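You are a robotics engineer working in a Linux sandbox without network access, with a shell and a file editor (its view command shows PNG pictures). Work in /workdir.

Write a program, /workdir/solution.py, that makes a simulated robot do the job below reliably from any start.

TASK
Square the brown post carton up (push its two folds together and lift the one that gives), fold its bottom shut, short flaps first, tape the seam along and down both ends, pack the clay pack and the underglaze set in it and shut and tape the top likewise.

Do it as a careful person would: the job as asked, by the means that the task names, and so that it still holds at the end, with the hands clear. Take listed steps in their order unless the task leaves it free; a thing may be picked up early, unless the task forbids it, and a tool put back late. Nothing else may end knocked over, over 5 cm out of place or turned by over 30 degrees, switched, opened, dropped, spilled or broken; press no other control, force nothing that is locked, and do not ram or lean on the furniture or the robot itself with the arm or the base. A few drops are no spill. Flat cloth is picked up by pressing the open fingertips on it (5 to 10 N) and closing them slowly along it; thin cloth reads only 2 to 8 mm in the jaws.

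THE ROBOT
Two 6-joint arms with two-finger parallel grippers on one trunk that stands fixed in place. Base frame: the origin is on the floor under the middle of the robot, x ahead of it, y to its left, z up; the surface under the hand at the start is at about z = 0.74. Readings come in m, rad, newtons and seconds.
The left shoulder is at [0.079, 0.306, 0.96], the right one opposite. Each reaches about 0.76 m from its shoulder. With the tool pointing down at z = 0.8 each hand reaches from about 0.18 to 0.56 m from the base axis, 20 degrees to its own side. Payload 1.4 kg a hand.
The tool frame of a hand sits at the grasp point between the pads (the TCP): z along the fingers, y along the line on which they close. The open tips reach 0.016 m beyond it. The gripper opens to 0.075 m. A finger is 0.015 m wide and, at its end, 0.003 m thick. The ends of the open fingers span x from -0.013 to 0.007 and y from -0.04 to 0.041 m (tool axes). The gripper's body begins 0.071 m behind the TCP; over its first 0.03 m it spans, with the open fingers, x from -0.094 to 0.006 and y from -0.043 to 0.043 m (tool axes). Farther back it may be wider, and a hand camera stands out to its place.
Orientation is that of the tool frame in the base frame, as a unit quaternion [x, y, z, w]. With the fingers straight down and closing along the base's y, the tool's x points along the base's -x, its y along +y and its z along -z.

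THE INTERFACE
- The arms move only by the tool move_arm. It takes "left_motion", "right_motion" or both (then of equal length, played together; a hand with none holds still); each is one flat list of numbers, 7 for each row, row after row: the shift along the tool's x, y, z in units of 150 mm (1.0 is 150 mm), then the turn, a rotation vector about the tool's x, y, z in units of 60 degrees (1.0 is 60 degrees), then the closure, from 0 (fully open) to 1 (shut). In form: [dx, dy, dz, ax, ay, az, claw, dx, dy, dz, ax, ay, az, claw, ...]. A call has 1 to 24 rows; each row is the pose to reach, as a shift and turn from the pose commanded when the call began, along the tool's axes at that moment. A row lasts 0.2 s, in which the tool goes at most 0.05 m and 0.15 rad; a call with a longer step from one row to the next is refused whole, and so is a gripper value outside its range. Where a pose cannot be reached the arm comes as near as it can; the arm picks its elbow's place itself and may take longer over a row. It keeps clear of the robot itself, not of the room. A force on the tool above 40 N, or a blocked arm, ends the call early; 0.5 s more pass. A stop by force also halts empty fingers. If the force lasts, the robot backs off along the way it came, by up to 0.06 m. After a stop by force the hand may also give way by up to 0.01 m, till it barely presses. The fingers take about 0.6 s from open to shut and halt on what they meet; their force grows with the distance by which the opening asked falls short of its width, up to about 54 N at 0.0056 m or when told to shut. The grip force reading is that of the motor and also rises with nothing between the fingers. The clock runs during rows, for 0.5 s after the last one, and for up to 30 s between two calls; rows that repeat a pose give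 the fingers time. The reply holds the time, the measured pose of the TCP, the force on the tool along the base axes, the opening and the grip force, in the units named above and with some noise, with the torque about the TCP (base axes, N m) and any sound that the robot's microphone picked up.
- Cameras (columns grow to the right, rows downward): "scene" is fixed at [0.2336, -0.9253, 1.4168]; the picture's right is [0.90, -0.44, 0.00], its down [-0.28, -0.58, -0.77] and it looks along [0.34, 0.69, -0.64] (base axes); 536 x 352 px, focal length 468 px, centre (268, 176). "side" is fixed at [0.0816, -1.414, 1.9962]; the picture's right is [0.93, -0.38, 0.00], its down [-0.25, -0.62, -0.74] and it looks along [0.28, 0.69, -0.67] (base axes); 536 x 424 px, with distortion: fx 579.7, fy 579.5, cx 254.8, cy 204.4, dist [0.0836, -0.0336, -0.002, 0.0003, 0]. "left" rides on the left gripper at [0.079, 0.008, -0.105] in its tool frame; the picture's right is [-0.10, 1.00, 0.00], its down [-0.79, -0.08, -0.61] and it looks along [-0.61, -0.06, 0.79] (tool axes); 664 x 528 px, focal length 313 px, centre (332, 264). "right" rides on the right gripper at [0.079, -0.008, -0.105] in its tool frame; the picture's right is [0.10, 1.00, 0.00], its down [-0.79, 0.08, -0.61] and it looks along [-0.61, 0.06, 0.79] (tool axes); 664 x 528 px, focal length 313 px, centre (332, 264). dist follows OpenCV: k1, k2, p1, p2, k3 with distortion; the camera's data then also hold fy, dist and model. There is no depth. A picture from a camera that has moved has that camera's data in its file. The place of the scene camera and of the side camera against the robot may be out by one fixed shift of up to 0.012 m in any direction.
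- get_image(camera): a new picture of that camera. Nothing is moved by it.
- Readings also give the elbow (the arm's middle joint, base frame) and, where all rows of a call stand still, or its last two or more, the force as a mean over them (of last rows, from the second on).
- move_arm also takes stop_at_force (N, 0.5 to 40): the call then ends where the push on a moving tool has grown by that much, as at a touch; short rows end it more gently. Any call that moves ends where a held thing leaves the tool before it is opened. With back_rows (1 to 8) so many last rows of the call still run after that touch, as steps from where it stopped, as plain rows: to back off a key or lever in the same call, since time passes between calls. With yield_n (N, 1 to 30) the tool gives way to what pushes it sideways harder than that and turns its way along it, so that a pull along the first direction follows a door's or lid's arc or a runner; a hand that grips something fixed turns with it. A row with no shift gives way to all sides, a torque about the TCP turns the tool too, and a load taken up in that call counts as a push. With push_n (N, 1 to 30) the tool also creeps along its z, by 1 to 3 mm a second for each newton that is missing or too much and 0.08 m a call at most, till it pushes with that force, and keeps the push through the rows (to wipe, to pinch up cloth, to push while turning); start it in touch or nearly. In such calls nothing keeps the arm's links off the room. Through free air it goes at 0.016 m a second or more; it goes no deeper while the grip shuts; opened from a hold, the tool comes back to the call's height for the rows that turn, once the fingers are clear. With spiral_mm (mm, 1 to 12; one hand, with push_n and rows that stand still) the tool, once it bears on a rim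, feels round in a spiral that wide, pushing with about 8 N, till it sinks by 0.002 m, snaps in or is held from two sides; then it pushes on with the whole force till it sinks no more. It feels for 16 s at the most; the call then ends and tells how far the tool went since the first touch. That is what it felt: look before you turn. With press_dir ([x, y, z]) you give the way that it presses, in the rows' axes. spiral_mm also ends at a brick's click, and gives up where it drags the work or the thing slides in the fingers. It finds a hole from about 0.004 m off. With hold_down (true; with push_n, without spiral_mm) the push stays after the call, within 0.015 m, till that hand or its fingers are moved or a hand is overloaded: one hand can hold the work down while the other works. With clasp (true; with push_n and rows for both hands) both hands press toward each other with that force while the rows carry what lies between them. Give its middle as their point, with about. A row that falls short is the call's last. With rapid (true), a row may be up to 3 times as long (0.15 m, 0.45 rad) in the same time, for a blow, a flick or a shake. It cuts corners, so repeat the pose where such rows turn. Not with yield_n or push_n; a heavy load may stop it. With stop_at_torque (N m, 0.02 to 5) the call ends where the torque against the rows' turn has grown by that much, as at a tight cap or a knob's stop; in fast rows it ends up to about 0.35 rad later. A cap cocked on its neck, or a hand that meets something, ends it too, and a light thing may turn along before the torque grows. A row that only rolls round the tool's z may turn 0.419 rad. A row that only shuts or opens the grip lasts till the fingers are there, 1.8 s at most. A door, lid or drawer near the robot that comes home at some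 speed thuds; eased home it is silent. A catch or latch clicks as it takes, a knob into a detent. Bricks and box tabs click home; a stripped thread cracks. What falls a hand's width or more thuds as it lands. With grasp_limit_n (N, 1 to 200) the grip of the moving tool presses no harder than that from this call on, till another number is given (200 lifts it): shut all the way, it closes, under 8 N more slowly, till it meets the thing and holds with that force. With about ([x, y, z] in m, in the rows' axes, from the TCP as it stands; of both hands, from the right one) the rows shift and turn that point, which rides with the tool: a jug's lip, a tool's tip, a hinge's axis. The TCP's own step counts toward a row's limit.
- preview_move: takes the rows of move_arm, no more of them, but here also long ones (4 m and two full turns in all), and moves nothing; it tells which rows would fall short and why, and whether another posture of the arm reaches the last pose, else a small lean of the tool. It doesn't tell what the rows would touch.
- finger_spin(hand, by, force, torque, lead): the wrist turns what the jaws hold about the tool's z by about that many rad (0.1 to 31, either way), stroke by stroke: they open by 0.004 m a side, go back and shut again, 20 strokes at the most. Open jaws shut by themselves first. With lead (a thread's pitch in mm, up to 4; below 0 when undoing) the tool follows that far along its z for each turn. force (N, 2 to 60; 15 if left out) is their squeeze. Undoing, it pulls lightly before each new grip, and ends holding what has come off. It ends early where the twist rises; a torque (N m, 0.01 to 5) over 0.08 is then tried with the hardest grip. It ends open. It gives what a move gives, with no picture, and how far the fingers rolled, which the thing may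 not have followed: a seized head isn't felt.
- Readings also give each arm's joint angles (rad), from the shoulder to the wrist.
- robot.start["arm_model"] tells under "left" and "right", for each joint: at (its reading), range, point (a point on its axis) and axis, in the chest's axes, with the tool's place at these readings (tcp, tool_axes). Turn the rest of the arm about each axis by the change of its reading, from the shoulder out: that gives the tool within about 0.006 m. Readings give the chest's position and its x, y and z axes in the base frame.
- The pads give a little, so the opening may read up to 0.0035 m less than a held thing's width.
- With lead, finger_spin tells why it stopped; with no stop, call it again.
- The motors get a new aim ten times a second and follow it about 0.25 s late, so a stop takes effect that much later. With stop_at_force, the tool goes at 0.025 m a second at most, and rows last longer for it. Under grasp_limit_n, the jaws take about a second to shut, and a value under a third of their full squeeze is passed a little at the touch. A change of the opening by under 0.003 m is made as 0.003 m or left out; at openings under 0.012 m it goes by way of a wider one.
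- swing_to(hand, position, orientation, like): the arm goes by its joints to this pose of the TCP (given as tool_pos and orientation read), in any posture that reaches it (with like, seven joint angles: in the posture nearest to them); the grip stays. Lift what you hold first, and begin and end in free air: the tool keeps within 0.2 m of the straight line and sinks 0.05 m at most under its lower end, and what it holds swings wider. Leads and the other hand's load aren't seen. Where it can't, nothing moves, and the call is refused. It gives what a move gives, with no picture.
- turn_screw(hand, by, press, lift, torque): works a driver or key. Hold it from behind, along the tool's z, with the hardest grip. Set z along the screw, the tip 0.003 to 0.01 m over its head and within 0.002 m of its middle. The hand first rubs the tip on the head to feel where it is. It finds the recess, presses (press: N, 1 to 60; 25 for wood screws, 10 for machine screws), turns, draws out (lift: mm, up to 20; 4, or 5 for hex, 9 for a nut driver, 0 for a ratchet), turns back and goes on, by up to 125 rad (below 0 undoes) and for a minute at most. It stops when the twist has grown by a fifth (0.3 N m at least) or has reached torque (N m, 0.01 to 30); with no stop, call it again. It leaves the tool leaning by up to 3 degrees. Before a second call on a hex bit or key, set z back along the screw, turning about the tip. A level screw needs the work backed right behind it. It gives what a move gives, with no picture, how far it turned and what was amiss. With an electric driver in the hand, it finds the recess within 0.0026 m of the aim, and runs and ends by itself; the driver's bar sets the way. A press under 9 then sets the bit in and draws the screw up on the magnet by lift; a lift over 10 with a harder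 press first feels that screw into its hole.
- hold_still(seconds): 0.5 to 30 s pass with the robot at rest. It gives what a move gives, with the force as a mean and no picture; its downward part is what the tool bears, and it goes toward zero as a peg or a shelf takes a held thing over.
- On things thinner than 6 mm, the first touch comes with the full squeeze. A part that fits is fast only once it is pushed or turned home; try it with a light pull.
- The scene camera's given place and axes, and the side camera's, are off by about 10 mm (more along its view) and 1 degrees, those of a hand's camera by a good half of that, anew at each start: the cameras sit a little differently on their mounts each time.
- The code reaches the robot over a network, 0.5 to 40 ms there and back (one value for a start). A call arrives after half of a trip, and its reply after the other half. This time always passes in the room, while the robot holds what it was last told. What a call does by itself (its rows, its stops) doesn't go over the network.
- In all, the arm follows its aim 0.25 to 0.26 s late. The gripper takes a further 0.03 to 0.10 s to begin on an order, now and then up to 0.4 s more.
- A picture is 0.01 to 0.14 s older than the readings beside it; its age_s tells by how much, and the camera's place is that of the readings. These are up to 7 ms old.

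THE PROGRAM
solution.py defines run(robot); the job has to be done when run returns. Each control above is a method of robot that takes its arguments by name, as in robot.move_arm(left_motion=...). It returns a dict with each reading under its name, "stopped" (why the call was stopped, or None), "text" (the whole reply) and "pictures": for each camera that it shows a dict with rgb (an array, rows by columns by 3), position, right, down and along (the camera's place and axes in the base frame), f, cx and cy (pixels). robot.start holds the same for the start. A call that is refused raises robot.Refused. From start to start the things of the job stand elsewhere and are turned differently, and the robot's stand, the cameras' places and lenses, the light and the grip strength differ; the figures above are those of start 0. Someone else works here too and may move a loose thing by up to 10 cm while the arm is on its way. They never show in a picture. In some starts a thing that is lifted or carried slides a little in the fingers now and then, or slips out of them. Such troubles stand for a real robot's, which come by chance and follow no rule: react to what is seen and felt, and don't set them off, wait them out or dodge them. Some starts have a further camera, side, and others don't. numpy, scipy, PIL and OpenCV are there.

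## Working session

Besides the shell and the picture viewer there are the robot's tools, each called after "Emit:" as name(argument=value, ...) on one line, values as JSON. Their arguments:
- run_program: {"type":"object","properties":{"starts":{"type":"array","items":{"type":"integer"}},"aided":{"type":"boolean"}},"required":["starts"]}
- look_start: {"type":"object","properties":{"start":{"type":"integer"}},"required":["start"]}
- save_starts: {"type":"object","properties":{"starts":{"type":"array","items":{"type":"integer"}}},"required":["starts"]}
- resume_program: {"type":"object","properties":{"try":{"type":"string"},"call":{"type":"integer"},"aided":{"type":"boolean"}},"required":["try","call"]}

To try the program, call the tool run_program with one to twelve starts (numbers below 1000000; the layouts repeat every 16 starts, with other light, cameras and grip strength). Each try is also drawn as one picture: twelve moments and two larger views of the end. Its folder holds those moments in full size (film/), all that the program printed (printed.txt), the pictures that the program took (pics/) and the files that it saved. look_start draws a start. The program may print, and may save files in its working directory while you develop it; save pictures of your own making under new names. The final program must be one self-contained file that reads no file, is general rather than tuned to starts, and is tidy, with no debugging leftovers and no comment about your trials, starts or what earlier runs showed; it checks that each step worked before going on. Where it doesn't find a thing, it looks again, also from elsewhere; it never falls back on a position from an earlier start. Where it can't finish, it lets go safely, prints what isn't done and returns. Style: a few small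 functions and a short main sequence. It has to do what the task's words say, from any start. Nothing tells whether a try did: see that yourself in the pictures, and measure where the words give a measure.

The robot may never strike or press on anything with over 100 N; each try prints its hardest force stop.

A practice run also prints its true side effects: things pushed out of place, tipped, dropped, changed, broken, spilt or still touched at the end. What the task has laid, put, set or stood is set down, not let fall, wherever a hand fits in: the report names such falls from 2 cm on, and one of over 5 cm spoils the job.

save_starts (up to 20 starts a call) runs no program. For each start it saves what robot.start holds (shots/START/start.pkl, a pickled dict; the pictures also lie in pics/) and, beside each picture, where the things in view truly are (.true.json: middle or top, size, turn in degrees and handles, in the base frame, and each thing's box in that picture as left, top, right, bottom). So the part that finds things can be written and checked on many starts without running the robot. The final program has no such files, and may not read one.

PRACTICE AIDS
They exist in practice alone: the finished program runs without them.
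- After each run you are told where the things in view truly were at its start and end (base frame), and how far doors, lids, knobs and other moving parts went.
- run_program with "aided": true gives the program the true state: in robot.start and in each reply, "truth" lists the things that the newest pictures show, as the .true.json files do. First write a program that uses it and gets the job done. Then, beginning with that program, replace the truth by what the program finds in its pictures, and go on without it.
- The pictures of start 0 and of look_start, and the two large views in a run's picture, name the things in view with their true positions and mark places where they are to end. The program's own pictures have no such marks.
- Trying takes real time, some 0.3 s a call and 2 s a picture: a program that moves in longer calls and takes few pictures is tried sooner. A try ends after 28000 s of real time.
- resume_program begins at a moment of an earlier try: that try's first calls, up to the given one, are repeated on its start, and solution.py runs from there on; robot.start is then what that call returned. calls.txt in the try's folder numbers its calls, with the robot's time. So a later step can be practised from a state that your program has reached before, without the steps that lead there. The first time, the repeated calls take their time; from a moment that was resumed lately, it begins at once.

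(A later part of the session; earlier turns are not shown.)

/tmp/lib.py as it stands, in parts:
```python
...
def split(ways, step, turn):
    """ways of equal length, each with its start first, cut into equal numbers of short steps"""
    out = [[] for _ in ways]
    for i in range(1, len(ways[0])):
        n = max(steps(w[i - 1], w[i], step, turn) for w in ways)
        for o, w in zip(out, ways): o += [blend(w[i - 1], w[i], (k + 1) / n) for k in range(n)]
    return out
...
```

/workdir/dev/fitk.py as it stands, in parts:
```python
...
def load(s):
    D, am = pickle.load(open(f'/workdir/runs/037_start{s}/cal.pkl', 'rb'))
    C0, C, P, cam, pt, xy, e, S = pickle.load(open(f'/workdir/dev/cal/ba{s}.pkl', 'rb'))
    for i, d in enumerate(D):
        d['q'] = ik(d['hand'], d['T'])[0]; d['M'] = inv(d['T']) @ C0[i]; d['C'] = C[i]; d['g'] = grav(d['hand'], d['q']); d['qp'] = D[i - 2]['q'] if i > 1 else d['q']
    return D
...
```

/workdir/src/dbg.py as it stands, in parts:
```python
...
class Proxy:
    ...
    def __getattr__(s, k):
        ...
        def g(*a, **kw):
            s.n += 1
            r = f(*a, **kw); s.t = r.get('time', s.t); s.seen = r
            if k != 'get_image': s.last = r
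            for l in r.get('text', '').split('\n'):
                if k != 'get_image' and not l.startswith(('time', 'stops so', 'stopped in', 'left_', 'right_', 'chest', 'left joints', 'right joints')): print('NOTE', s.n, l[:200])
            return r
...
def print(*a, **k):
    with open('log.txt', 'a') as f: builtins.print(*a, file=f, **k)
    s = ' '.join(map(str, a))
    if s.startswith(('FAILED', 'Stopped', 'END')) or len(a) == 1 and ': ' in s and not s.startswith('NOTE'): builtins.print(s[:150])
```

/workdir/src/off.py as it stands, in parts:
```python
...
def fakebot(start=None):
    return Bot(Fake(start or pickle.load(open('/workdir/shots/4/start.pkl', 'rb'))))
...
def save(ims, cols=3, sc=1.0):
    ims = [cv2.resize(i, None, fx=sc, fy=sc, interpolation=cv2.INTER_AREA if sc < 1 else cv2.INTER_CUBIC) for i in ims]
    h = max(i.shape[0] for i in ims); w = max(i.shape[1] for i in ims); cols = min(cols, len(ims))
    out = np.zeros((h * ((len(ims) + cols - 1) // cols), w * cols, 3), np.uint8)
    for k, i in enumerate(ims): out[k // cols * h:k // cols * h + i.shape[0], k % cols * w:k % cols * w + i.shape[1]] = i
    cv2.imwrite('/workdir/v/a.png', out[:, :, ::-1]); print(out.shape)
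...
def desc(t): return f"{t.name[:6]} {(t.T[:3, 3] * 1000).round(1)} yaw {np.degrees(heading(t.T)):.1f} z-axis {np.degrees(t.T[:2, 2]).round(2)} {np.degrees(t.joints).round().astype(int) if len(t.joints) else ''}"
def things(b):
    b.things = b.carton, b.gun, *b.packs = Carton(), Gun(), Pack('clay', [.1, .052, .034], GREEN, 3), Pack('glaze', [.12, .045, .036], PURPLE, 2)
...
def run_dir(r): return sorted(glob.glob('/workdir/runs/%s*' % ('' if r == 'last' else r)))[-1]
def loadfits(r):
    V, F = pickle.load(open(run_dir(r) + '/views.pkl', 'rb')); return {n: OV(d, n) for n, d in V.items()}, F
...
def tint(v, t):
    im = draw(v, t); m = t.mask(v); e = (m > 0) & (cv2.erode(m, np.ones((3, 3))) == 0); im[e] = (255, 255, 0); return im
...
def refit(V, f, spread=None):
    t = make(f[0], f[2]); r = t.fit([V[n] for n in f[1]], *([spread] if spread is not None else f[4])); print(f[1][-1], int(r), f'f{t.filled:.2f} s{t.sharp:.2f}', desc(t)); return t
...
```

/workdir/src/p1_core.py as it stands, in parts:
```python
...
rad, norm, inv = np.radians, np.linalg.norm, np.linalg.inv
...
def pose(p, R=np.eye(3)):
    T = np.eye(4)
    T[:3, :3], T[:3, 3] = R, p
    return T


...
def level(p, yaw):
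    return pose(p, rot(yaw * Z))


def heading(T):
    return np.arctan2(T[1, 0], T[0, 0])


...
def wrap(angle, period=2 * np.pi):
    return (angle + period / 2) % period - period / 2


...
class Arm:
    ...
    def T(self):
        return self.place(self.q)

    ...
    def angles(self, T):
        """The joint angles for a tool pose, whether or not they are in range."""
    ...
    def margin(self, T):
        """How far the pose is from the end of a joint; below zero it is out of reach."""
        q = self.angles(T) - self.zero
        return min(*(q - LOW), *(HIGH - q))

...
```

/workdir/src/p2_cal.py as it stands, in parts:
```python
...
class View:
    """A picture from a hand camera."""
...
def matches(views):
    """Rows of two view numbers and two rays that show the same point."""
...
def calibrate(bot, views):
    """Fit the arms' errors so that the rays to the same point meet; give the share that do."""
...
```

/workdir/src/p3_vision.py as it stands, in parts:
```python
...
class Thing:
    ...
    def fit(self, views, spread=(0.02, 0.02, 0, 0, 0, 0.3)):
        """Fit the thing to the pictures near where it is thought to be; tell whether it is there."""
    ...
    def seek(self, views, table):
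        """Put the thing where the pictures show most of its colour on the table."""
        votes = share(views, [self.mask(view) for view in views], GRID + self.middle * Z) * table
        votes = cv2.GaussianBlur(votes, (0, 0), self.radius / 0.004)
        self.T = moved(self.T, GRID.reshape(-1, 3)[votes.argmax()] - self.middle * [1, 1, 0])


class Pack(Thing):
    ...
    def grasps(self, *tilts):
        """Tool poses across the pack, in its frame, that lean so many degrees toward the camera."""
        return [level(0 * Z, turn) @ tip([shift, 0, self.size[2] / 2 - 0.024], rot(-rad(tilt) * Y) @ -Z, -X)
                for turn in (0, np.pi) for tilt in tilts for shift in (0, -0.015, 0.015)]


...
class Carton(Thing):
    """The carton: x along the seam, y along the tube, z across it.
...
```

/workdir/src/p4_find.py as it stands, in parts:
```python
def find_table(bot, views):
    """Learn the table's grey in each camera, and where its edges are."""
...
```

View /workdir/runs/059_start1/film.png

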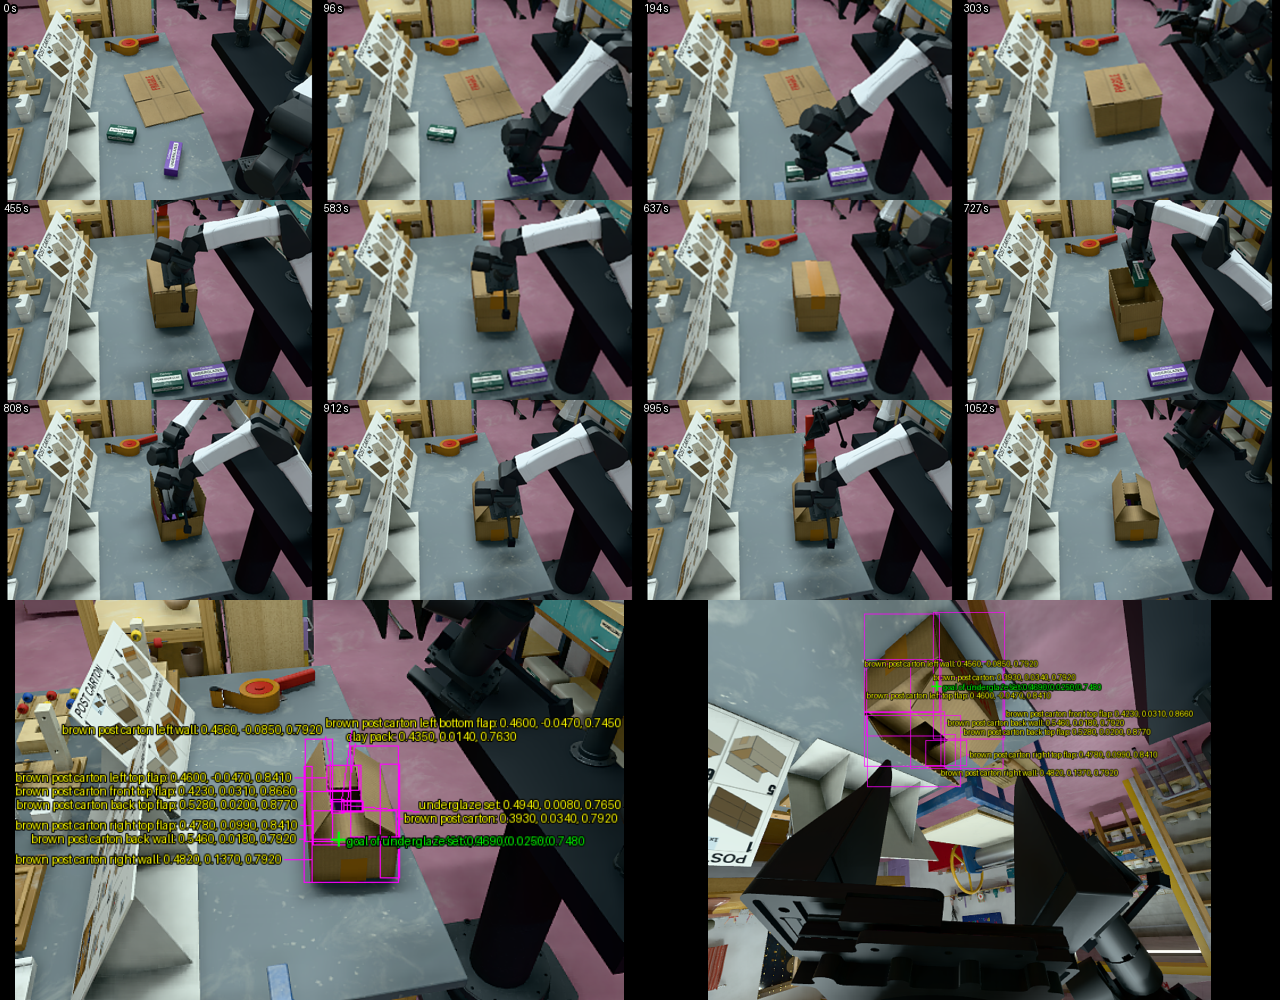

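```bash
cd /workdir/runs; for s in 5 6; do echo ==== $s; cut -c1-190 059_start$s/log.txt | grep -v '^NOTE.*rip' | grep -v '^    true' | grep -v '^LEAN' | awk '/CK bottom_up/{p=1} p' | sed 's/ 0  0  0  0\]/]/' | head -48; done; grep -n -i 'force\b' 059_start1/log.txt | cut -c1-200
```

```text
==== 5
CK bottom_up 172 t 262
short 90 L [446  15 205] F[-4  3  3] R [446 -78 200] F[-1  0  5]  lb=62 rb=68 lw=90 | [0.363, -0.024, 0.866] y-92 t90 
short in L [448  29 120] F[ 0 -2  2] R [446 -91 119] F[-1  2  2]  lb=142 rb=142 lw=90 | [0.363, -0.024, 0.866] y-92 t90 
fit 184 carton 1 f0.97 s0.71 [447 -32 127] y-92 err [ 7 -6  1] y -92.0 [90  0 90  0 91 ]
CK short 184 t 300
fit 209 carton 1 f0.97 s0.28 [410 -19 127] y-121 err [47 14  1] y -103.0 [86  2 90 31 91 ]
fit 234 carton 1 f0.96 s0.67 [359   0 127] y-110 err [ 8 -2  1] y -110.0 [89 43 90 24 91 ]
fit 259 carton 1 f0.96 s0.55 [355   6 127] y-110 err [11  0  1] y -110.0 [85 52 90 37 91 ]
CK shut_flaps 259 t 432
held L [388  87 179] F[ 0  1 16] R [ 279 -251  312] F[ 0 -1  1]  bb=88 fb=90 lb=90 rb=90 lw=89 | [0.273, 0.031, 0.866] y-110 t90 
fit 274 tape g 1 f0.97 s0.78 [ 467 -497   29] y6 err [ 7 -5  0] y 7.0 
wall roller [118  -7 -63] F [-3. -4. -4.] gun err [6. 2. 1.]  bb=89 fb=90 lb=90 rb=90 lw=89 | [0.272, 0.031, 0.866] y-110 t90 
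up roller [117   1 -18] F [-0. -6. -6.] gun err [6. 3. 0.]  bb=89 fb=90 lb=90 rb=90 lw=89 | [0.273, 0.031, 0.867] y-110 t90 
top roller [73  7 13] F [-0. -2. -3.] gun err [10.  2.  2.]  bb=90 fb=90 lb=90 rb=90 lw=89 | [0.272, 0.031, 0.866] y-110 t90 
NOTE 300 right hand out of reach, approached as far as the arm can: row 11 (row 11: the arm would meet the other arm; short by 0.01 m and 0.017 rad)
taping: a hand could not get there
NOTE 304 heard: snap
NOTE 306 heard: thud
fit 314 tape g 0 f0.25 s0.07 [ 457 -477   29] y24 err [ -73 -127  -20] y 99.0 
fit 314 tape g 1 f0.88 s0.60 [ 560 -349   29] y75 err [ 30   1 -20] y 99.0 
fit 317 carton 1 f0.96 s0.50 [353   7 127] y-109 err [9 1 1] y -110.0 [85 90 90 90 90 ]
held L [377  99 177] F[ 3  4 17] R [ 281 -251  311] F[1 0 1]  bb=90 fb=90 lb=90 rb=90 lw=89 | [0.274, 0.031, 0.866] y-110 t90 
fit 332 tape g 0 f0.62 s0.19 [ 560 -349   29] y75 err [ 30   1 -20] y 99.0 
taping: the tape gun is no longer where it was
fit 339 tape g 1 f0.68 s0.44 [ 562 -350   29] y73 err [ 32   0 -20] y 99.0 
fit 342 carton 1 f0.96 s0.52 [353   6 127] y-109 err [8 0 1] y -110.0 [85 90 90 90 90 ]
held L [376 100 175] F[ 4  5 20] R [ 278 -251  310] F[ 0 -1  0]  bb=90 fb=90 lb=90 rb=90 lw=89 | [0.273, 0.03, 0.866] y-110 t90 
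fit 357 tape g 0 f0.59 s0.27 [ 562 -350   29] y73 err [ 32   0 -20] y 99.0 
taping: the tape gun is no longer where it was
fit 364 tape g 1 f0.68 s0.44 [ 564 -351   29] y72 err [ 34  -1 -20] y 99.0 
fit 367 carton 1 f0.96 s0.51 [353   7 127] y-109 err [8 1 1] y -110.0 [85 90 90 90 90 ]
held L [376 102 174] F[ 2  3 17] R [ 280 -249  312] F[ 1 -2  2]  bb=90 fb=90 lb=90 rb=90 lw=89 | [0.275, 0.03, 0.866] y-110 t90 
fit 380 tape g 0 f0.63 s0.24 [ 564 -351   29] y72 err [ 34  -1 -20] y 99.0 
taping: the tape gun is no longer where it was
fit 387 tape g 1 f0.66 s0.45 [ 564 -351   29] y72 err [ 34  -1 -20] y 99.0 
fit 390 carton 1 f0.96 s0.54 [354   7 127] y-109 err [9 2 1] y -110.0 [85 90 90 90 90 ]
FAILED tape_seam taping did not work
END 391 627
==== 6
CK bottom_up 203 t 303
short 90 L [454   6 206] F[0 0 5] R [452 -94 200] F[ 1 -1  4]  lb=63 rb=67 lw=87 | [0.385, -0.038, 0.866] y-89 t90 
short in L [455  20 120] F[ 1 -1  2] R [ 451 -102  120] F[0 2 3]  lb=140 rb=142 lw=88 | [0.385, -0.038, 0.866] y-89 t90 
fit 215 carton 1 f0.97 s0.76 [457 -36 127] y-89 err [-4  0  1] y -89.0 [88  0 96  0 96 ]
CK short 215 t 341
fit 240 carton 1 f0.97 s0.65 [448 -36 127] y-94 err [-4  0  1] y -94.0 [88 55 96 40 96 ]
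CK shut_flaps 240 t 388
held L [433  61 179] F[ 1  3 20] R [ 281 -290  310] F[1 0 1]  bb=36 fb=68 lb=89 rb=88 lw=88 | [0.387, -0.027, 0.866] y-96 t90 
taping: the long flaps did not go down
fit 256 tape g 1 f0.84 s0.69 [ 507 -451   29] y18 err [-1  1  0] y 18.0 
fit 259 carton 1 f0.97 s0.73 [458 -33 127] y-96 err [-4  2  1] y -96.0 [88 55 96 40 96 ]
held L [455  60 179] F[-1  3 17] R [ 277 -286  311] F[1 0 0]  bb=90 fb=85 lb=90 rb=90 bt=8 lw=88 | [0.392, -0.02, 0.866] y-99 t90 
fit 272 tape g 1 f0.96 s0.77 [ 506 -453   29] y19 err [-2 -1  0] y 18.0 
wall roller [115  -5 -60] F [-0. -5. -3.] gun err [-6.  5. -2.]  bb=90 fb=86 lb=90 rb=90 bt=8 lw=88 | [0.393, -0.02, 0.866] y-99 t90 
up roller [116   5 -14] F [-1. -5. -5.] gun err [-6.  5. -3.]  bb=90 fb=86 lb=90 rb=90 bt=8 lw=88 | [0.393, -0.02, 0.866] y-99 t90 
top roller [79  5 12] F [-0. -1. -3.] gun err [-6.  1. -3.]  bb=90 fb=86 lb=90 rb=90 bt=8 lw=88 | [0.393, -0.02, 0.866] y-99 t90 
mid roller [-37   0   7] F [-2. -7. -3.] gun err [-7.  3. -3.]  bb=90 fb=90 lb=90 rb=90 bt=10 ft=-3 lw=88 | [0.396, -0.02, 0.866] y-99 t90 
NOTE 300 heard: snap
torn roller [-16  36 137] F [-0. -2. -6.] gun err [-4. -2. -2.]  bb=90 fb=90 lb=90 rb=90 bt=11 ft=-4 lw=88 | [0.398, -0.021, 0.866] y-99 t90 
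fit 319 tape g 1 f0.88 s0.73 [ 492 -437   29] y37 err [-1  1  0] y 35.0 
fit 322 carton 1 f0.97 s0.74 [463 -29 127] y-100 err [-4  3  1] y -100.0 [88 90 90 90 90 ]
CK strip00 322 t 504
fit 338 carton 1 f0.96 s0.69 [446 -12 127] y-9 err [-3  1  1] y -10.0 [88 90 90 90 90 ]
fit 355 carton 1 f0.96 s0.66 [444 -15 127] y80 err [-5  0  1] y 80.0 [88 90 90 90 90 ]
fit 372 carton 1 f0.97 s0.71 [453 -23 127] y88 err [-4  0  1] y 88.0 [88 90 90 90 90 ]
held L [443  83 175] F[ 0  6 18] R [ 281 -270  312] F[0 0 1]  bb=90 fb=90 lb=90 rb=90 lw=88 | [0.533, -0.025, 0.866] y88 t90 
fit 385 tape g 1 f0.96 s0.71 [ 491 -439   29] y36 err [-2 -1  0] y 35.0 
NOTE 397 heard: thud
NOTE 398 stopped (right hand): the held thing left the tool; the commanded pose is now the measured one
taping: stopped in row 13 (right hand): the held thing left the tool; the commanded pose is now the measured one
fit 406 tape g 0 f0.25 s0.09 [ 491 -439   29] y36 err [100 -37   2] y 107.0 
fit 406 tape g 1 f0.44 s0.37 [ 391 -400   29] y86 err [0 2 2] y 107.0 
fit 409 carton 1 f0.97 s0.69 [450 -22 127] y89 err [-6  2  1] y 88.0 [88 90 90 90 90 ]
held L [438  87 173] F[ 1  5 18] R [ 278 -270  311] F[ 0 -1  0]  bb=90 fb=90 lb=90 rb=90 lw=88 | [0.534, -0.026, 0.866] y88 t90 
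fit 423 tape g 0 f0.25 s0.25 [ 391 -400   29] y86 err [0 2 2] y 107.0 
taping: the tape gun is no longer where it was
fit 429 tape g 1 f0.42 s0.35 [ 391 -401   29] y86 err [0 1 2] y 107.0 
fit 432 carton 1 f0.97 s0.72 [453 -22 127] y89 err [-5  2  1] y 88.0 [88 90 90 90 90 ]
held L [441  86 173] F[-1  4 17] R [ 279 -270  310] F[ 0 -1  2]  bb=90 fb=90 lb=90 rb=90 lw=88 | [0.534, -0.026, 0.866] y88 t90 
fit 446 tape g 0 f0.34 s0.20 [ 391 -401   29] y86 err [0 1 2] y 107.0 
taping: the tape gun is no longer where it was
fit 452 tape g 1 f0.44 s0.36 [ 391 -401   29] y87 err [0 1 2] y 107.0 
fit 455 carton 1 f0.97 s0.69 [451 -23 127] y88 err [-5  1  1] y 88.0 [88 90 90 90 90 ]
held L [442  83 175] F[ 1  4 18] R [ 280 -269  310] F[1 0 0]  bb=90 fb=90 lb=90 rb=90 lw=88 | [0.533, -0.026, 0.866] y88 t90 
fit 469 tape g 0 f0.26 s0.29 [ 391 -401   29] y87 err [0 1 2] y 107.0 
taping: the tape gun is no longer where it was
fit 475 tape g 1 f0.43 s0.37 [ 392 -402   29] y88 err [1 0 2] y 107.0 
fit 478 carton 1 f0.96 s0.68 [453 -22 127] y89 err [-4  1  1] y 89.0 [88 90 90 90 90 ]
```

```bash
cd /workdir; python3 dev/mon.py 059_start5 'film/*@7:' 3 0.7
```

```text
/workdir/runs/059_start5 5 (560, 1344, 3)
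```

View /workdir/v/a.png

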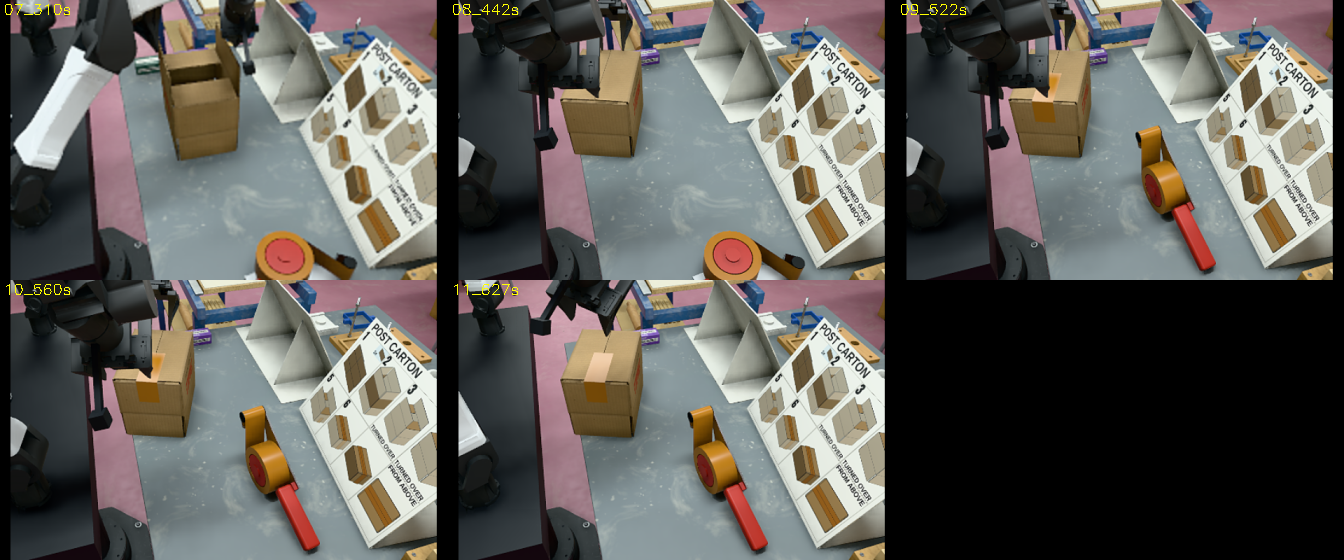

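```bash
cd /workdir/runs; sed -n 298,310p 059_start5/calls.txt | tr '\n' ';'; echo; sed -n 384,400p 059_start6/calls.txt | tr '\n' ';'; echo; sed -n 40,50p 059_start3/calls.txt | tr '\n' ';'; echo; grep -A7 'CK short' 059_start5/log.txt | cut -c1-150; grep -B3 -A6 'NOTE 300 right' 059_start5/log.txt | cut -c1-200; ls 059_start6; ls 059_start6/pics | tail -12; grep -n 'stopped' 059_start1/log.txt | cut -c1-200; cd ..; python3 dev/mon.py 059_start6 'film/*@8:' 2 0.9
```

```text
298 482.9 s move_arm;299 482.9 s get_image;300 486.0 s move_arm;301 486.8 s swing_to;302 487.6 s swing_to;303 489.4 s move_arm;304 491.3 s move_arm;305 492.2 s move_arm;306 495.4 s move_arm;307 496.2 s swing_to;308 496.9 s swing_to;309 498.9 s move_arm;310 500.0 s move_arm;
384 586.6 s move_arm;385 586.6 s get_image;386 587.6 s move_arm;387 588.3 s move_arm;388 589.1 s move_arm;389 589.8 s move_arm;390 590.9 s move_arm;391 591.6 s move_arm;392 592.3 s move_arm;393 594.5 s move_arm;394 595.6 s move_arm;395 596.9 s move_arm;396 602.2 s move_arm;397 606.2 s move_arm;398 606.9 s swing_to;399 607.6 s swing_to;400 609.4 s move_arm;
40 74.1 s get_image;41 75.2 s move_arm;42 76.0 s move_arm;43 76.7 s move_arm;44 77.4 s move_arm;45 78.6 s move_arm;46 79.3 s move_arm;47 80.1 s move_arm;48 80.8 s move_arm;49 84.0 s move_arm;50 85.8 s move_arm;
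CK short 184 t 300
fit 209 carton 1 f0.97 s0.28 [410 -19 127] y-121 err [47 14  1] y -103.0 [86  2 90 31 91  0  0  0  0]
    true bb=9 fb=39 lb=88 rb=87 lw=91 | [0.298, 0.007, 0.866] y-103 t90 
fit 234 carton 1 f0.96 s0.67 [359   0 127] y-110 err [ 8 -2  1] y -110.0 [89 43 90 24 91  0  0  0  0]
    true bb=21 fb=39 lb=88 rb=87 lw=91 | [0.279, 0.028, 0.866] y-110 t90 
fit 259 carton 1 f0.96 s0.55 [355   6 127] y-110 err [11  0  1] y -110.0 [85 52 90 37 91  0  0  0  0]
    true bb=37 fb=48 lb=88 rb=87 lw=89 | [0.272, 0.032, 0.866] y-110 t90 
CK shut_flaps 259 t 432
NOTE 295 heard: rip
up roller [117   1 -18] F [-0. -6. -6.] gun err [6. 3. 0.]  bb=89 fb=90 lb=90 rb=90 lw=89 | [0.273, 0.031, 0.867] y-110 t90 
top roller [73  7 13] F [-0. -2. -3.] gun err [10.  2.  2.]  bb=90 fb=90 lb=90 rb=90 lw=89 | [0.272, 0.031, 0.866] y-110 t90 
NOTE 300 right hand out of reach, approached as far as the arm can: row 11 (row 11: the arm would meet the other arm; short by 0.01 m and 0.017 rad)
NOTE 300 heard: rip, rip
taping: a hand could not get there
NOTE 304 heard: snap
NOTE 306 heard: thud
fit 314 tape g 0 f0.25 s0.07 [ 457 -477   29] y24 err [ -73 -127  -20] y 99.0 
fit 314 tape g 1 f0.88 s0.60 [ 560 -349   29] y75 err [ 30   1 -20] y 99.0 
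calls.txt
ck_bottom_up.pkl
ck_get_bearings.pkl
ck_make_room.pkl
ck_short.pkl
ck_shut_flaps.pkl
ck_square_up.pkl
ck_strip00.pkl
film
film.png
log.txt
pics
printed.txt
solution.py
views.pkl
496_right.json
496_right.png
506_scene.json
506_scene.png
510_right.json
510_right.png
516_right.json
516_right.png
518_left.json
518_left.png
519_right.json
519_right.png
/workdir/runs/059_start6 4 (720, 1152, 3)
```

View /workdir/v/a.png

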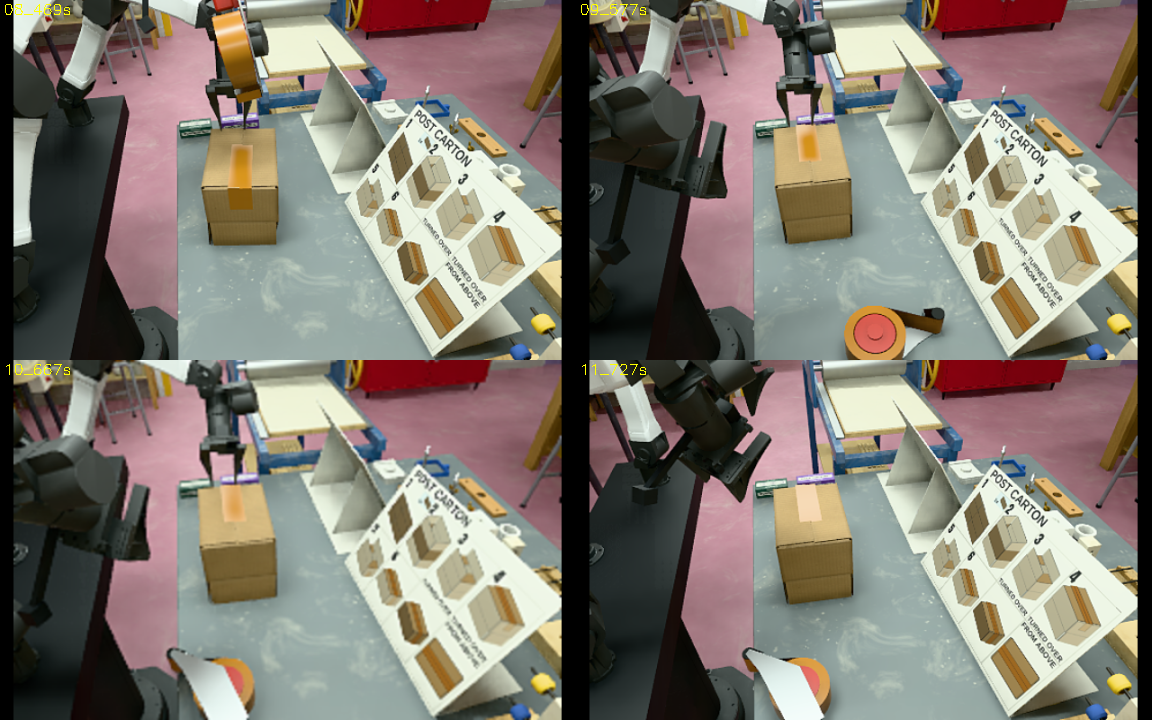

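```bash
cd /workdir/src; cat > o_1.py <<'EOF'
from off import *
V, F = loadfits('059_start3'); f = [f for f in F if f[0] == 'carton'][-1]
t = refit(V, f); t.least_fill = 0.5; t.fit([V[n] for n in f[1]]); ims = [tint(V[n], t) for n in f[1][:2]]
V, F = loadfits('059_start2'); f = F[-1]; t0 = time.time(); t = refit(V, f); print(time.time() - t0, np.degrees(heading(f[2][0])), f[2][0][:3, 3])
ims += [tint(V[n], t) for n in (f[1][5], f[1][13])]
save(ims, 2, 0.9)
EOF
python3 o_1.py
```

```text
118 0 f0.86 s0.46 carton [ 494.7 -165.    78. ] yaw -90.5 z-axis [0. 0.] [2 0 0 0 0 0 0 0 0]
36 0 f0.89 s0.24 carton [ 494. -213.   78.] yaw -90.0 z-axis [0. 0.] [2 0 0 0 0 0 0 0 0]
1.8705425262451172 -90.0 [ 0.494 -0.213  0.078]
(950, 1196, 3)
```

View /workdir/v/a.png

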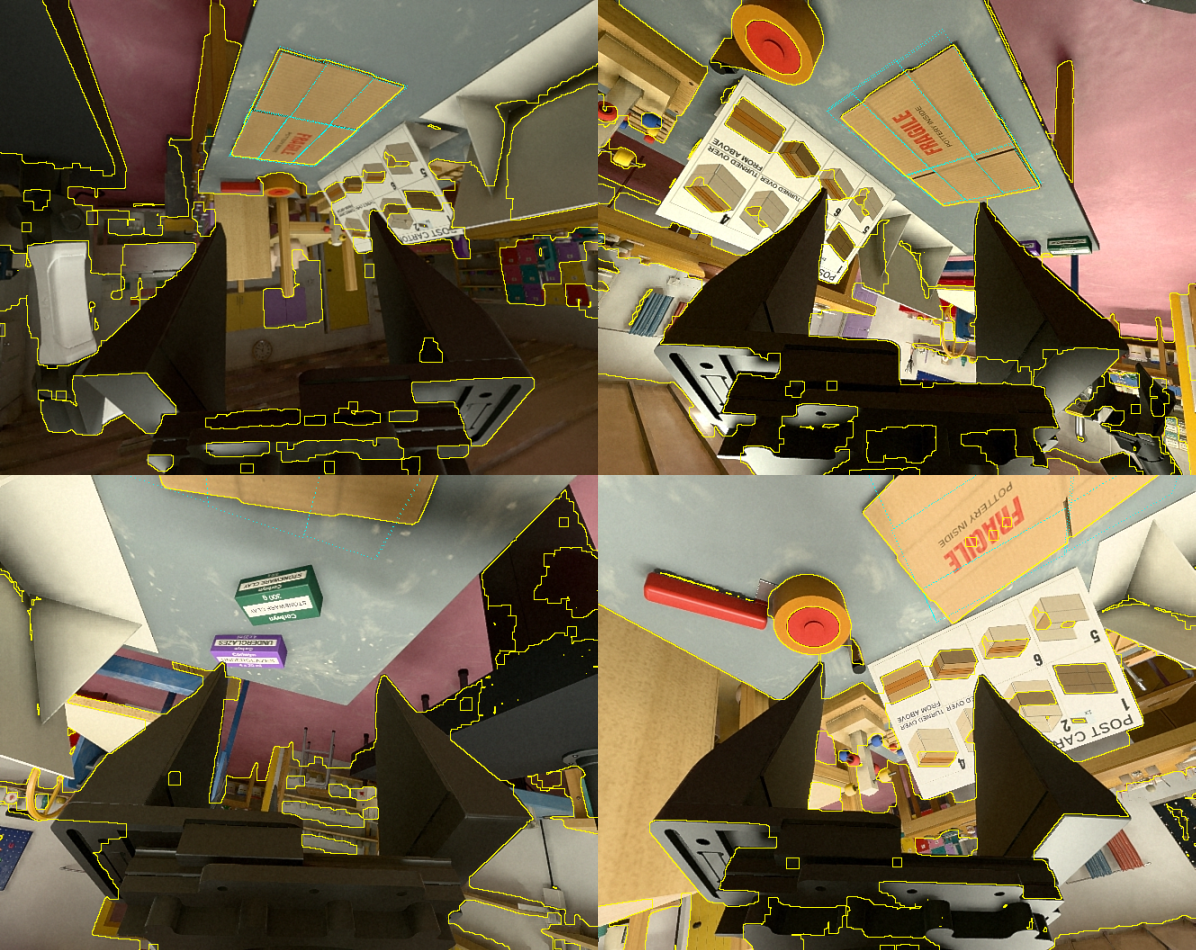

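```bash
cd /workdir/src; ls ../runs/059_start3/pics | head -12 | tr '\n' ' '; cat ../runs/059_start3/pics/002_left.json | head -c 700; echo; ls ../shots | tr '\n' ' '; cat >> off.py <<'EOF'
import json
def loadsurvey(r, n=24):
    d = run_dir(r) + '/pics/'; fs = sorted(glob.glob(d + '*_left.json') + glob.glob(d + '*_right.json')); J = [json.load(open(f)) for f in fs]
    b = fakebot(); out = []
    for f, j in list(zip(fs, J))[2:2 + n]:
        arm = getattr(b, f.split('_')[-1][:-5]); C = pose(np.array(j['position']) - 0.74 * Z, np.column_stack([j[k] for k in ('right', 'down', 'along')]))
        arm.read = arm.angles(C @ inv(arm.mount))
        b.robot.reply = dict(pictures={arm.name: dict(rgb=cv2.imread(f[:-4] + 'png')[..., ::-1].copy(), f=j['f'], cx=j['cx'], cy=j['cy'])}); out.append(View(arm))
    return b, out
EOF
```

```text
000_left.json 000_left.png 000_right.json 000_right.png 000_scene.json 000_scene.png 000_side.json 000_side.png 002_left.json 002_left.png 003_right.json 003_right.png {"position": [0.2152, 0.2925, 1.1503], "right": [0.909, 0.1803, 0.3758], "down": [-0.2557, -0.4706, 0.8445], "along": [0.3291, -0.8637, -0.3816], "f": 312.8, "cx": 332.0, "cy": 264.0, "age_s": 0.027}
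0 1 10 11 12 13 14 15 2 3 4 5 6 7 8 9 
```

```bash
cd /workdir/src; cat > o_2.py <<'EOF'
from off import *
for r in sys.argv[1:]:
    b, V = loadsurvey(r); P = matches(V); a, c = P[:, :2].T.astype(int); cross = (a + c) % 2 == 1
    ok = calibrate(b, V); find_table(b, V); things(b)
    C = np.array([v.C for v in V]); p, q = (C[a, :3, :3] @ P[:, 2:5, None])[..., 0], (C[c, :3, :3] @ P[:, 5:, None])[..., 0]; base = C[a, :3, 3] - C[c, :3, 3]
    m, n = np.cross(base, p), np.cross(base, q); g = abs((m * q).sum(1) / np.sqrt((m * m + n * n).sum(1)) * 313)
    print(r, 'share %.2f' % ok, 'pairs', len(P), 'cross', cross.sum(), 'cross ok', (g[cross] < 1).sum(), 'cross pairs', len(set(zip(a[cross & (g < 1)], c[cross & (g < 1)]))), 'front', round(b.front, 2))
    for arm in b.arms: print('   ', arm.name, np.degrees(arm.zero).round(1), (arm.base[:3, 3] * 1000).round(), np.degrees(Rotation.from_matrix(arm.base[:3, :3]).as_rotvec()).round(1))
    for k in (0, 1):
        t = Carton(); t.least_fill = 0.5; t.least_sharp = 0.1; t.seek(V, b.table); t.fit(V[k::2], [0.03, 0.03, 0.02, 0.03, 0.03, 0.8]); print('   ', k, f'f{t.filled:.2f} s{t.sharp:.2f}', desc(t))
EOF
python3 o_2.py 059_start3 059_start2 059_start0 059_start1 059_start5 059_start6
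```

```text
059_start3 share 0.77 pairs 2056 cross 302 cross ok 100 cross pairs 12 front 0.32
    left [ 0.4 -0.   0.2  1.6  0.4 -3. ] [ 45. 286. 229.] [ 0.2  0.5 -0.2]
    right [ 0.2 -0.6  4.6  6.6 -0.8 -0.1] [  75. -286.  211.] [-0.2 -0.5  0.1]
    0 f0.95 s0.66 carton [ 495.2 -173.5   77.2] yaw -90.5 z-axis [ 1.74 -0.65] [2 0 0 0 0 0 0 0 0]
    1 f0.96 s0.36 carton [ 499.2 -151.    62.9] yaw -91.0 z-axis [-0.31  1.81] [2 0 0 0 0 0 0 0 0]
059_start2 share 0.91 pairs 1860 cross 82 cross ok 46 cross pairs 4 front 0.25
    left [ 0.1  0.2  0.4  0.6 -0.5  6.4] [ 65. 303. 228.] [ 0.3  0.7 -0. ]
    right [ 0.2  0.5  1.  -2.8  1.1  3.3] [  55. -303.  212.] [-0.4 -0.7  0.1]
    0 f0.94 s0.62 carton [ 486.8 -219.2   73. ] yaw -78.9 z-axis [ 2.33 -0.24] [2 0 0 0 0 0 0 0 0]
    1 f0.96 s0.44 carton [ 490.3 -221.2   64.1] yaw -79.0 z-axis [1.5  0.66] [2 0 0 0 0 0 0 0 0]
059_start0 share 0.87 pairs 2494 cross 178 cross ok 70 cross pairs 7 front 0.35
    left [ 0.3 -0.9  0.6 -2.8  1.9 -3.7] [ 54. 302. 233.] [-0.   0.7 -0.1]
    right [ 0.3 -1.1  0.1  0.7  1.8  2.4] [  66. -302.  207.] [-0.  -0.7  0.1]
    0 f0.93 s0.50 carton [ 488.  -204.1   83.8] yaw -57.3 z-axis [1.43 0.23] [2 0 0 0 0 0 0 0 0]
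    1 f0.96 s0.52 carton [ 489.1 -216.7   74.1] yaw -57.3 z-axis [-0.35  0.14] [2 0 0 0 0 0 0 0 0]
059_start1 share 0.87 pairs 2441 cross 360 cross ok 220 cross pairs 14 front 0.34
    left [ 0.   0.1  0.9  3.3 -0.7 -1. ] [ 66. 301. 220.] [ 0.  -0.5 -0. ]
    right [ 0.1 -0.3 -0.5  1.7  0.1  2.7] [  54. -301.  220.] [-0.   0.5  0.1]
    0 f0.95 s0.58 carton [463.7 -71.9  78.4] yaw -81.5 z-axis [ 0.95 -0.21] [2 0 0 0 0 0 0 0 0]
    1 f0.96 s0.52 carton [462.7 -70.   77.9] yaw -81.8 z-axis [0.56 0.35] [2 0 0 0 0 0 0 0 0]
059_start5 share 0.89 pairs 1351 cross 116 cross ok 74 cross pairs 7 front 0.26
    left [-0.2 -0.1  0.2 -3.7 -1.7  2.1] [ 55. 297. 219.] [0.1 0.2 0.1]
    right [-0.3  0.4  0.6 -2.3  0.3 -3.8] [  65. -297.  221.] [-0.1 -0.2 -0.1]
    0 f0.95 s0.66 carton [ 427.9 -145.8   70.8] yaw -101.1 z-axis [1.1  0.06] [2 0 0 0 0 0 0 0 0]
    1 f0.92 s0.56 carton [ 430.1 -142.9   71.6] yaw -101.7 z-axis [ 0.9  -0.05] [2 0 0 0 0 0 0 0 0]
059_start6 share 0.88 pairs 2120 cross 244 cross ok 117 cross pairs 12 front 0.3
    left [-0.1 -0.   0.7  1.4 -1.1 -3.1] [ 70. 300. 220.] [-0.  -0.   0.1]
    right [ 0.  -0.2  0.3 -2.6 -0.8 -3.3] [  50. -300.  220.] [0. 0. 0.]
    0 f0.95 s0.59 carton [499.5 -87.5  74. ] yaw -75.9 z-axis [ 0.83 -0.08] [2 0 0 0 0 0 0 0 0]
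    1 f0.96 s0.55 carton [499.2 -85.4  73. ] yaw -76.0 z-axis [0.52 0.26] [2 0 0 0 0 0 0 0 0]
```

```bash
cd /workdir/src; cat > o_3.py <<'EOF'
from off import *
L = pickle.load(open('lay.pk', 'rb')); b = fakebot(); things(b); arm = b.left
for k in range(16):
    l = L[k]; s = f"{k:2d} carton {l['brown post carton']} gun {l['red tape gun']} "
    for p, n in zip(b.packs, ('clay pack', 'underglaze set')):
        if l[n] is None: continue
        p.T = level([*l[n][:2], p.T[2, 3]], rad(l[n][2])); d = p.T[:2, 3] - arm.base[:2, 3]
        m = max(arm.margin(p.T @ G) for G in p.grasps(0, 15, 25, 35, 45, 55))
        s += f"| {n[:4]} y{l[n][1]:.2f} d{norm(d):.2f} rel{np.degrees(wrap(heading(p.T) - np.arctan2(d[1], d[0]), np.pi)):.0f} m{m:.2f} "
    print(s)
EOF
python3 o_3.py; sed -i "s/'stops so', 'stopped in', /'stops so', /" dbg.py
```

```text
 0 carton [0.484, -0.213, -57.0] gun [0.53, -0.615, 9.0] | clay y0.01 d0.54 rel-85 m-0.24 | unde y-0.01 d0.69 rel52 m-0.24 
 1 carton [0.477, -0.072, -81.0] gun [0.557, -0.564, 15.0] | clay y0.08 d0.66 rel-0 m0.89 | unde y0.23 d0.46 rel77 m0.65 
 2 carton [0.49, -0.216, -79.0] gun [0.461, -0.655, 31.0] | clay y-0.01 d0.50 rel72 m0.68 | unde y0.13 d0.46 rel47 m1.05 
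 3 carton [0.525, -0.16, -90.0] gun [0.554, -0.581, 10.0] | clay y0.03 d0.43 rel-46 m1.12 | unde y0.17 d0.54 rel35 m1.00 
 4 carton [0.503, -0.067, -91.0] gun [0.511, -0.511, 27.0] | clay y0.29 d0.38 rel45 m1.04 | unde y0.16 d0.40 rel36 m1.05 
 5 carton [0.422, -0.138, -101.0] gun None | clay y0.08 d0.40 rel21 m1.09 | unde y0.25 d0.37 rel1 m1.09 
 6 carton [0.502, -0.086, -76.0] gun [0.508, -0.452, 18.0] | clay y0.28 d0.44 rel64 m0.87 | unde y0.13 d0.54 rel0 m1.17 
 7 carton [0.432, -0.096, -58.0] gun [0.508, -0.523, 10.0] | clay y0.12 d0.40 rel84 m0.66 | unde y0.06 d0.60 rel-44 m0.75 
 8 carton None gun None | clay y0.09 d0.51 rel86 m0.39 | unde y-0.01 d0.54 rel33 m1.05 
 9 carton [0.483, -0.185, -93.0] gun None | clay y0.05 d0.46 rel-14 m1.22 | unde y0.01 d0.59 rel-32 m0.93 
10 carton [0.43, -0.066, -70.0] gun [0.498, -0.466, 10.0] | clay y0.12 d0.41 rel12 m1.08 | unde y0.24 d0.50 rel-87 m0.44 
11 carton [0.517, -0.246, -94.0] gun [0.511, -0.646, 28.0] | clay y-0.02 d0.48 rel-55 m0.95 | unde y0.00 d0.56 rel-2 m1.17 
12 carton [0.533, -0.058, -105.0] gun [0.496, -0.396, 7.0] | clay y0.15 d0.52 rel81 m0.34 | unde y0.26 d0.47 rel12 m1.23 
13 carton [0.395, -0.012, -85.0] gun None | clay y0.19 d0.38 rel-26 m1.08 | unde y0.13 d0.52 rel9 m1.22 
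14 carton [0.525, -0.16, -90.0] gun None | clay y0.11 d0.41 rel30 m1.09 | unde y0.07 d0.60 rel85 m-0.24 
15 carton [0.506, -0.104, -93.0] gun [0.553, -0.535, 3.0] | clay y0.24 d0.48 rel16 m1.21 | unde y0.10 d0.49 rel-81 m0.53 
```

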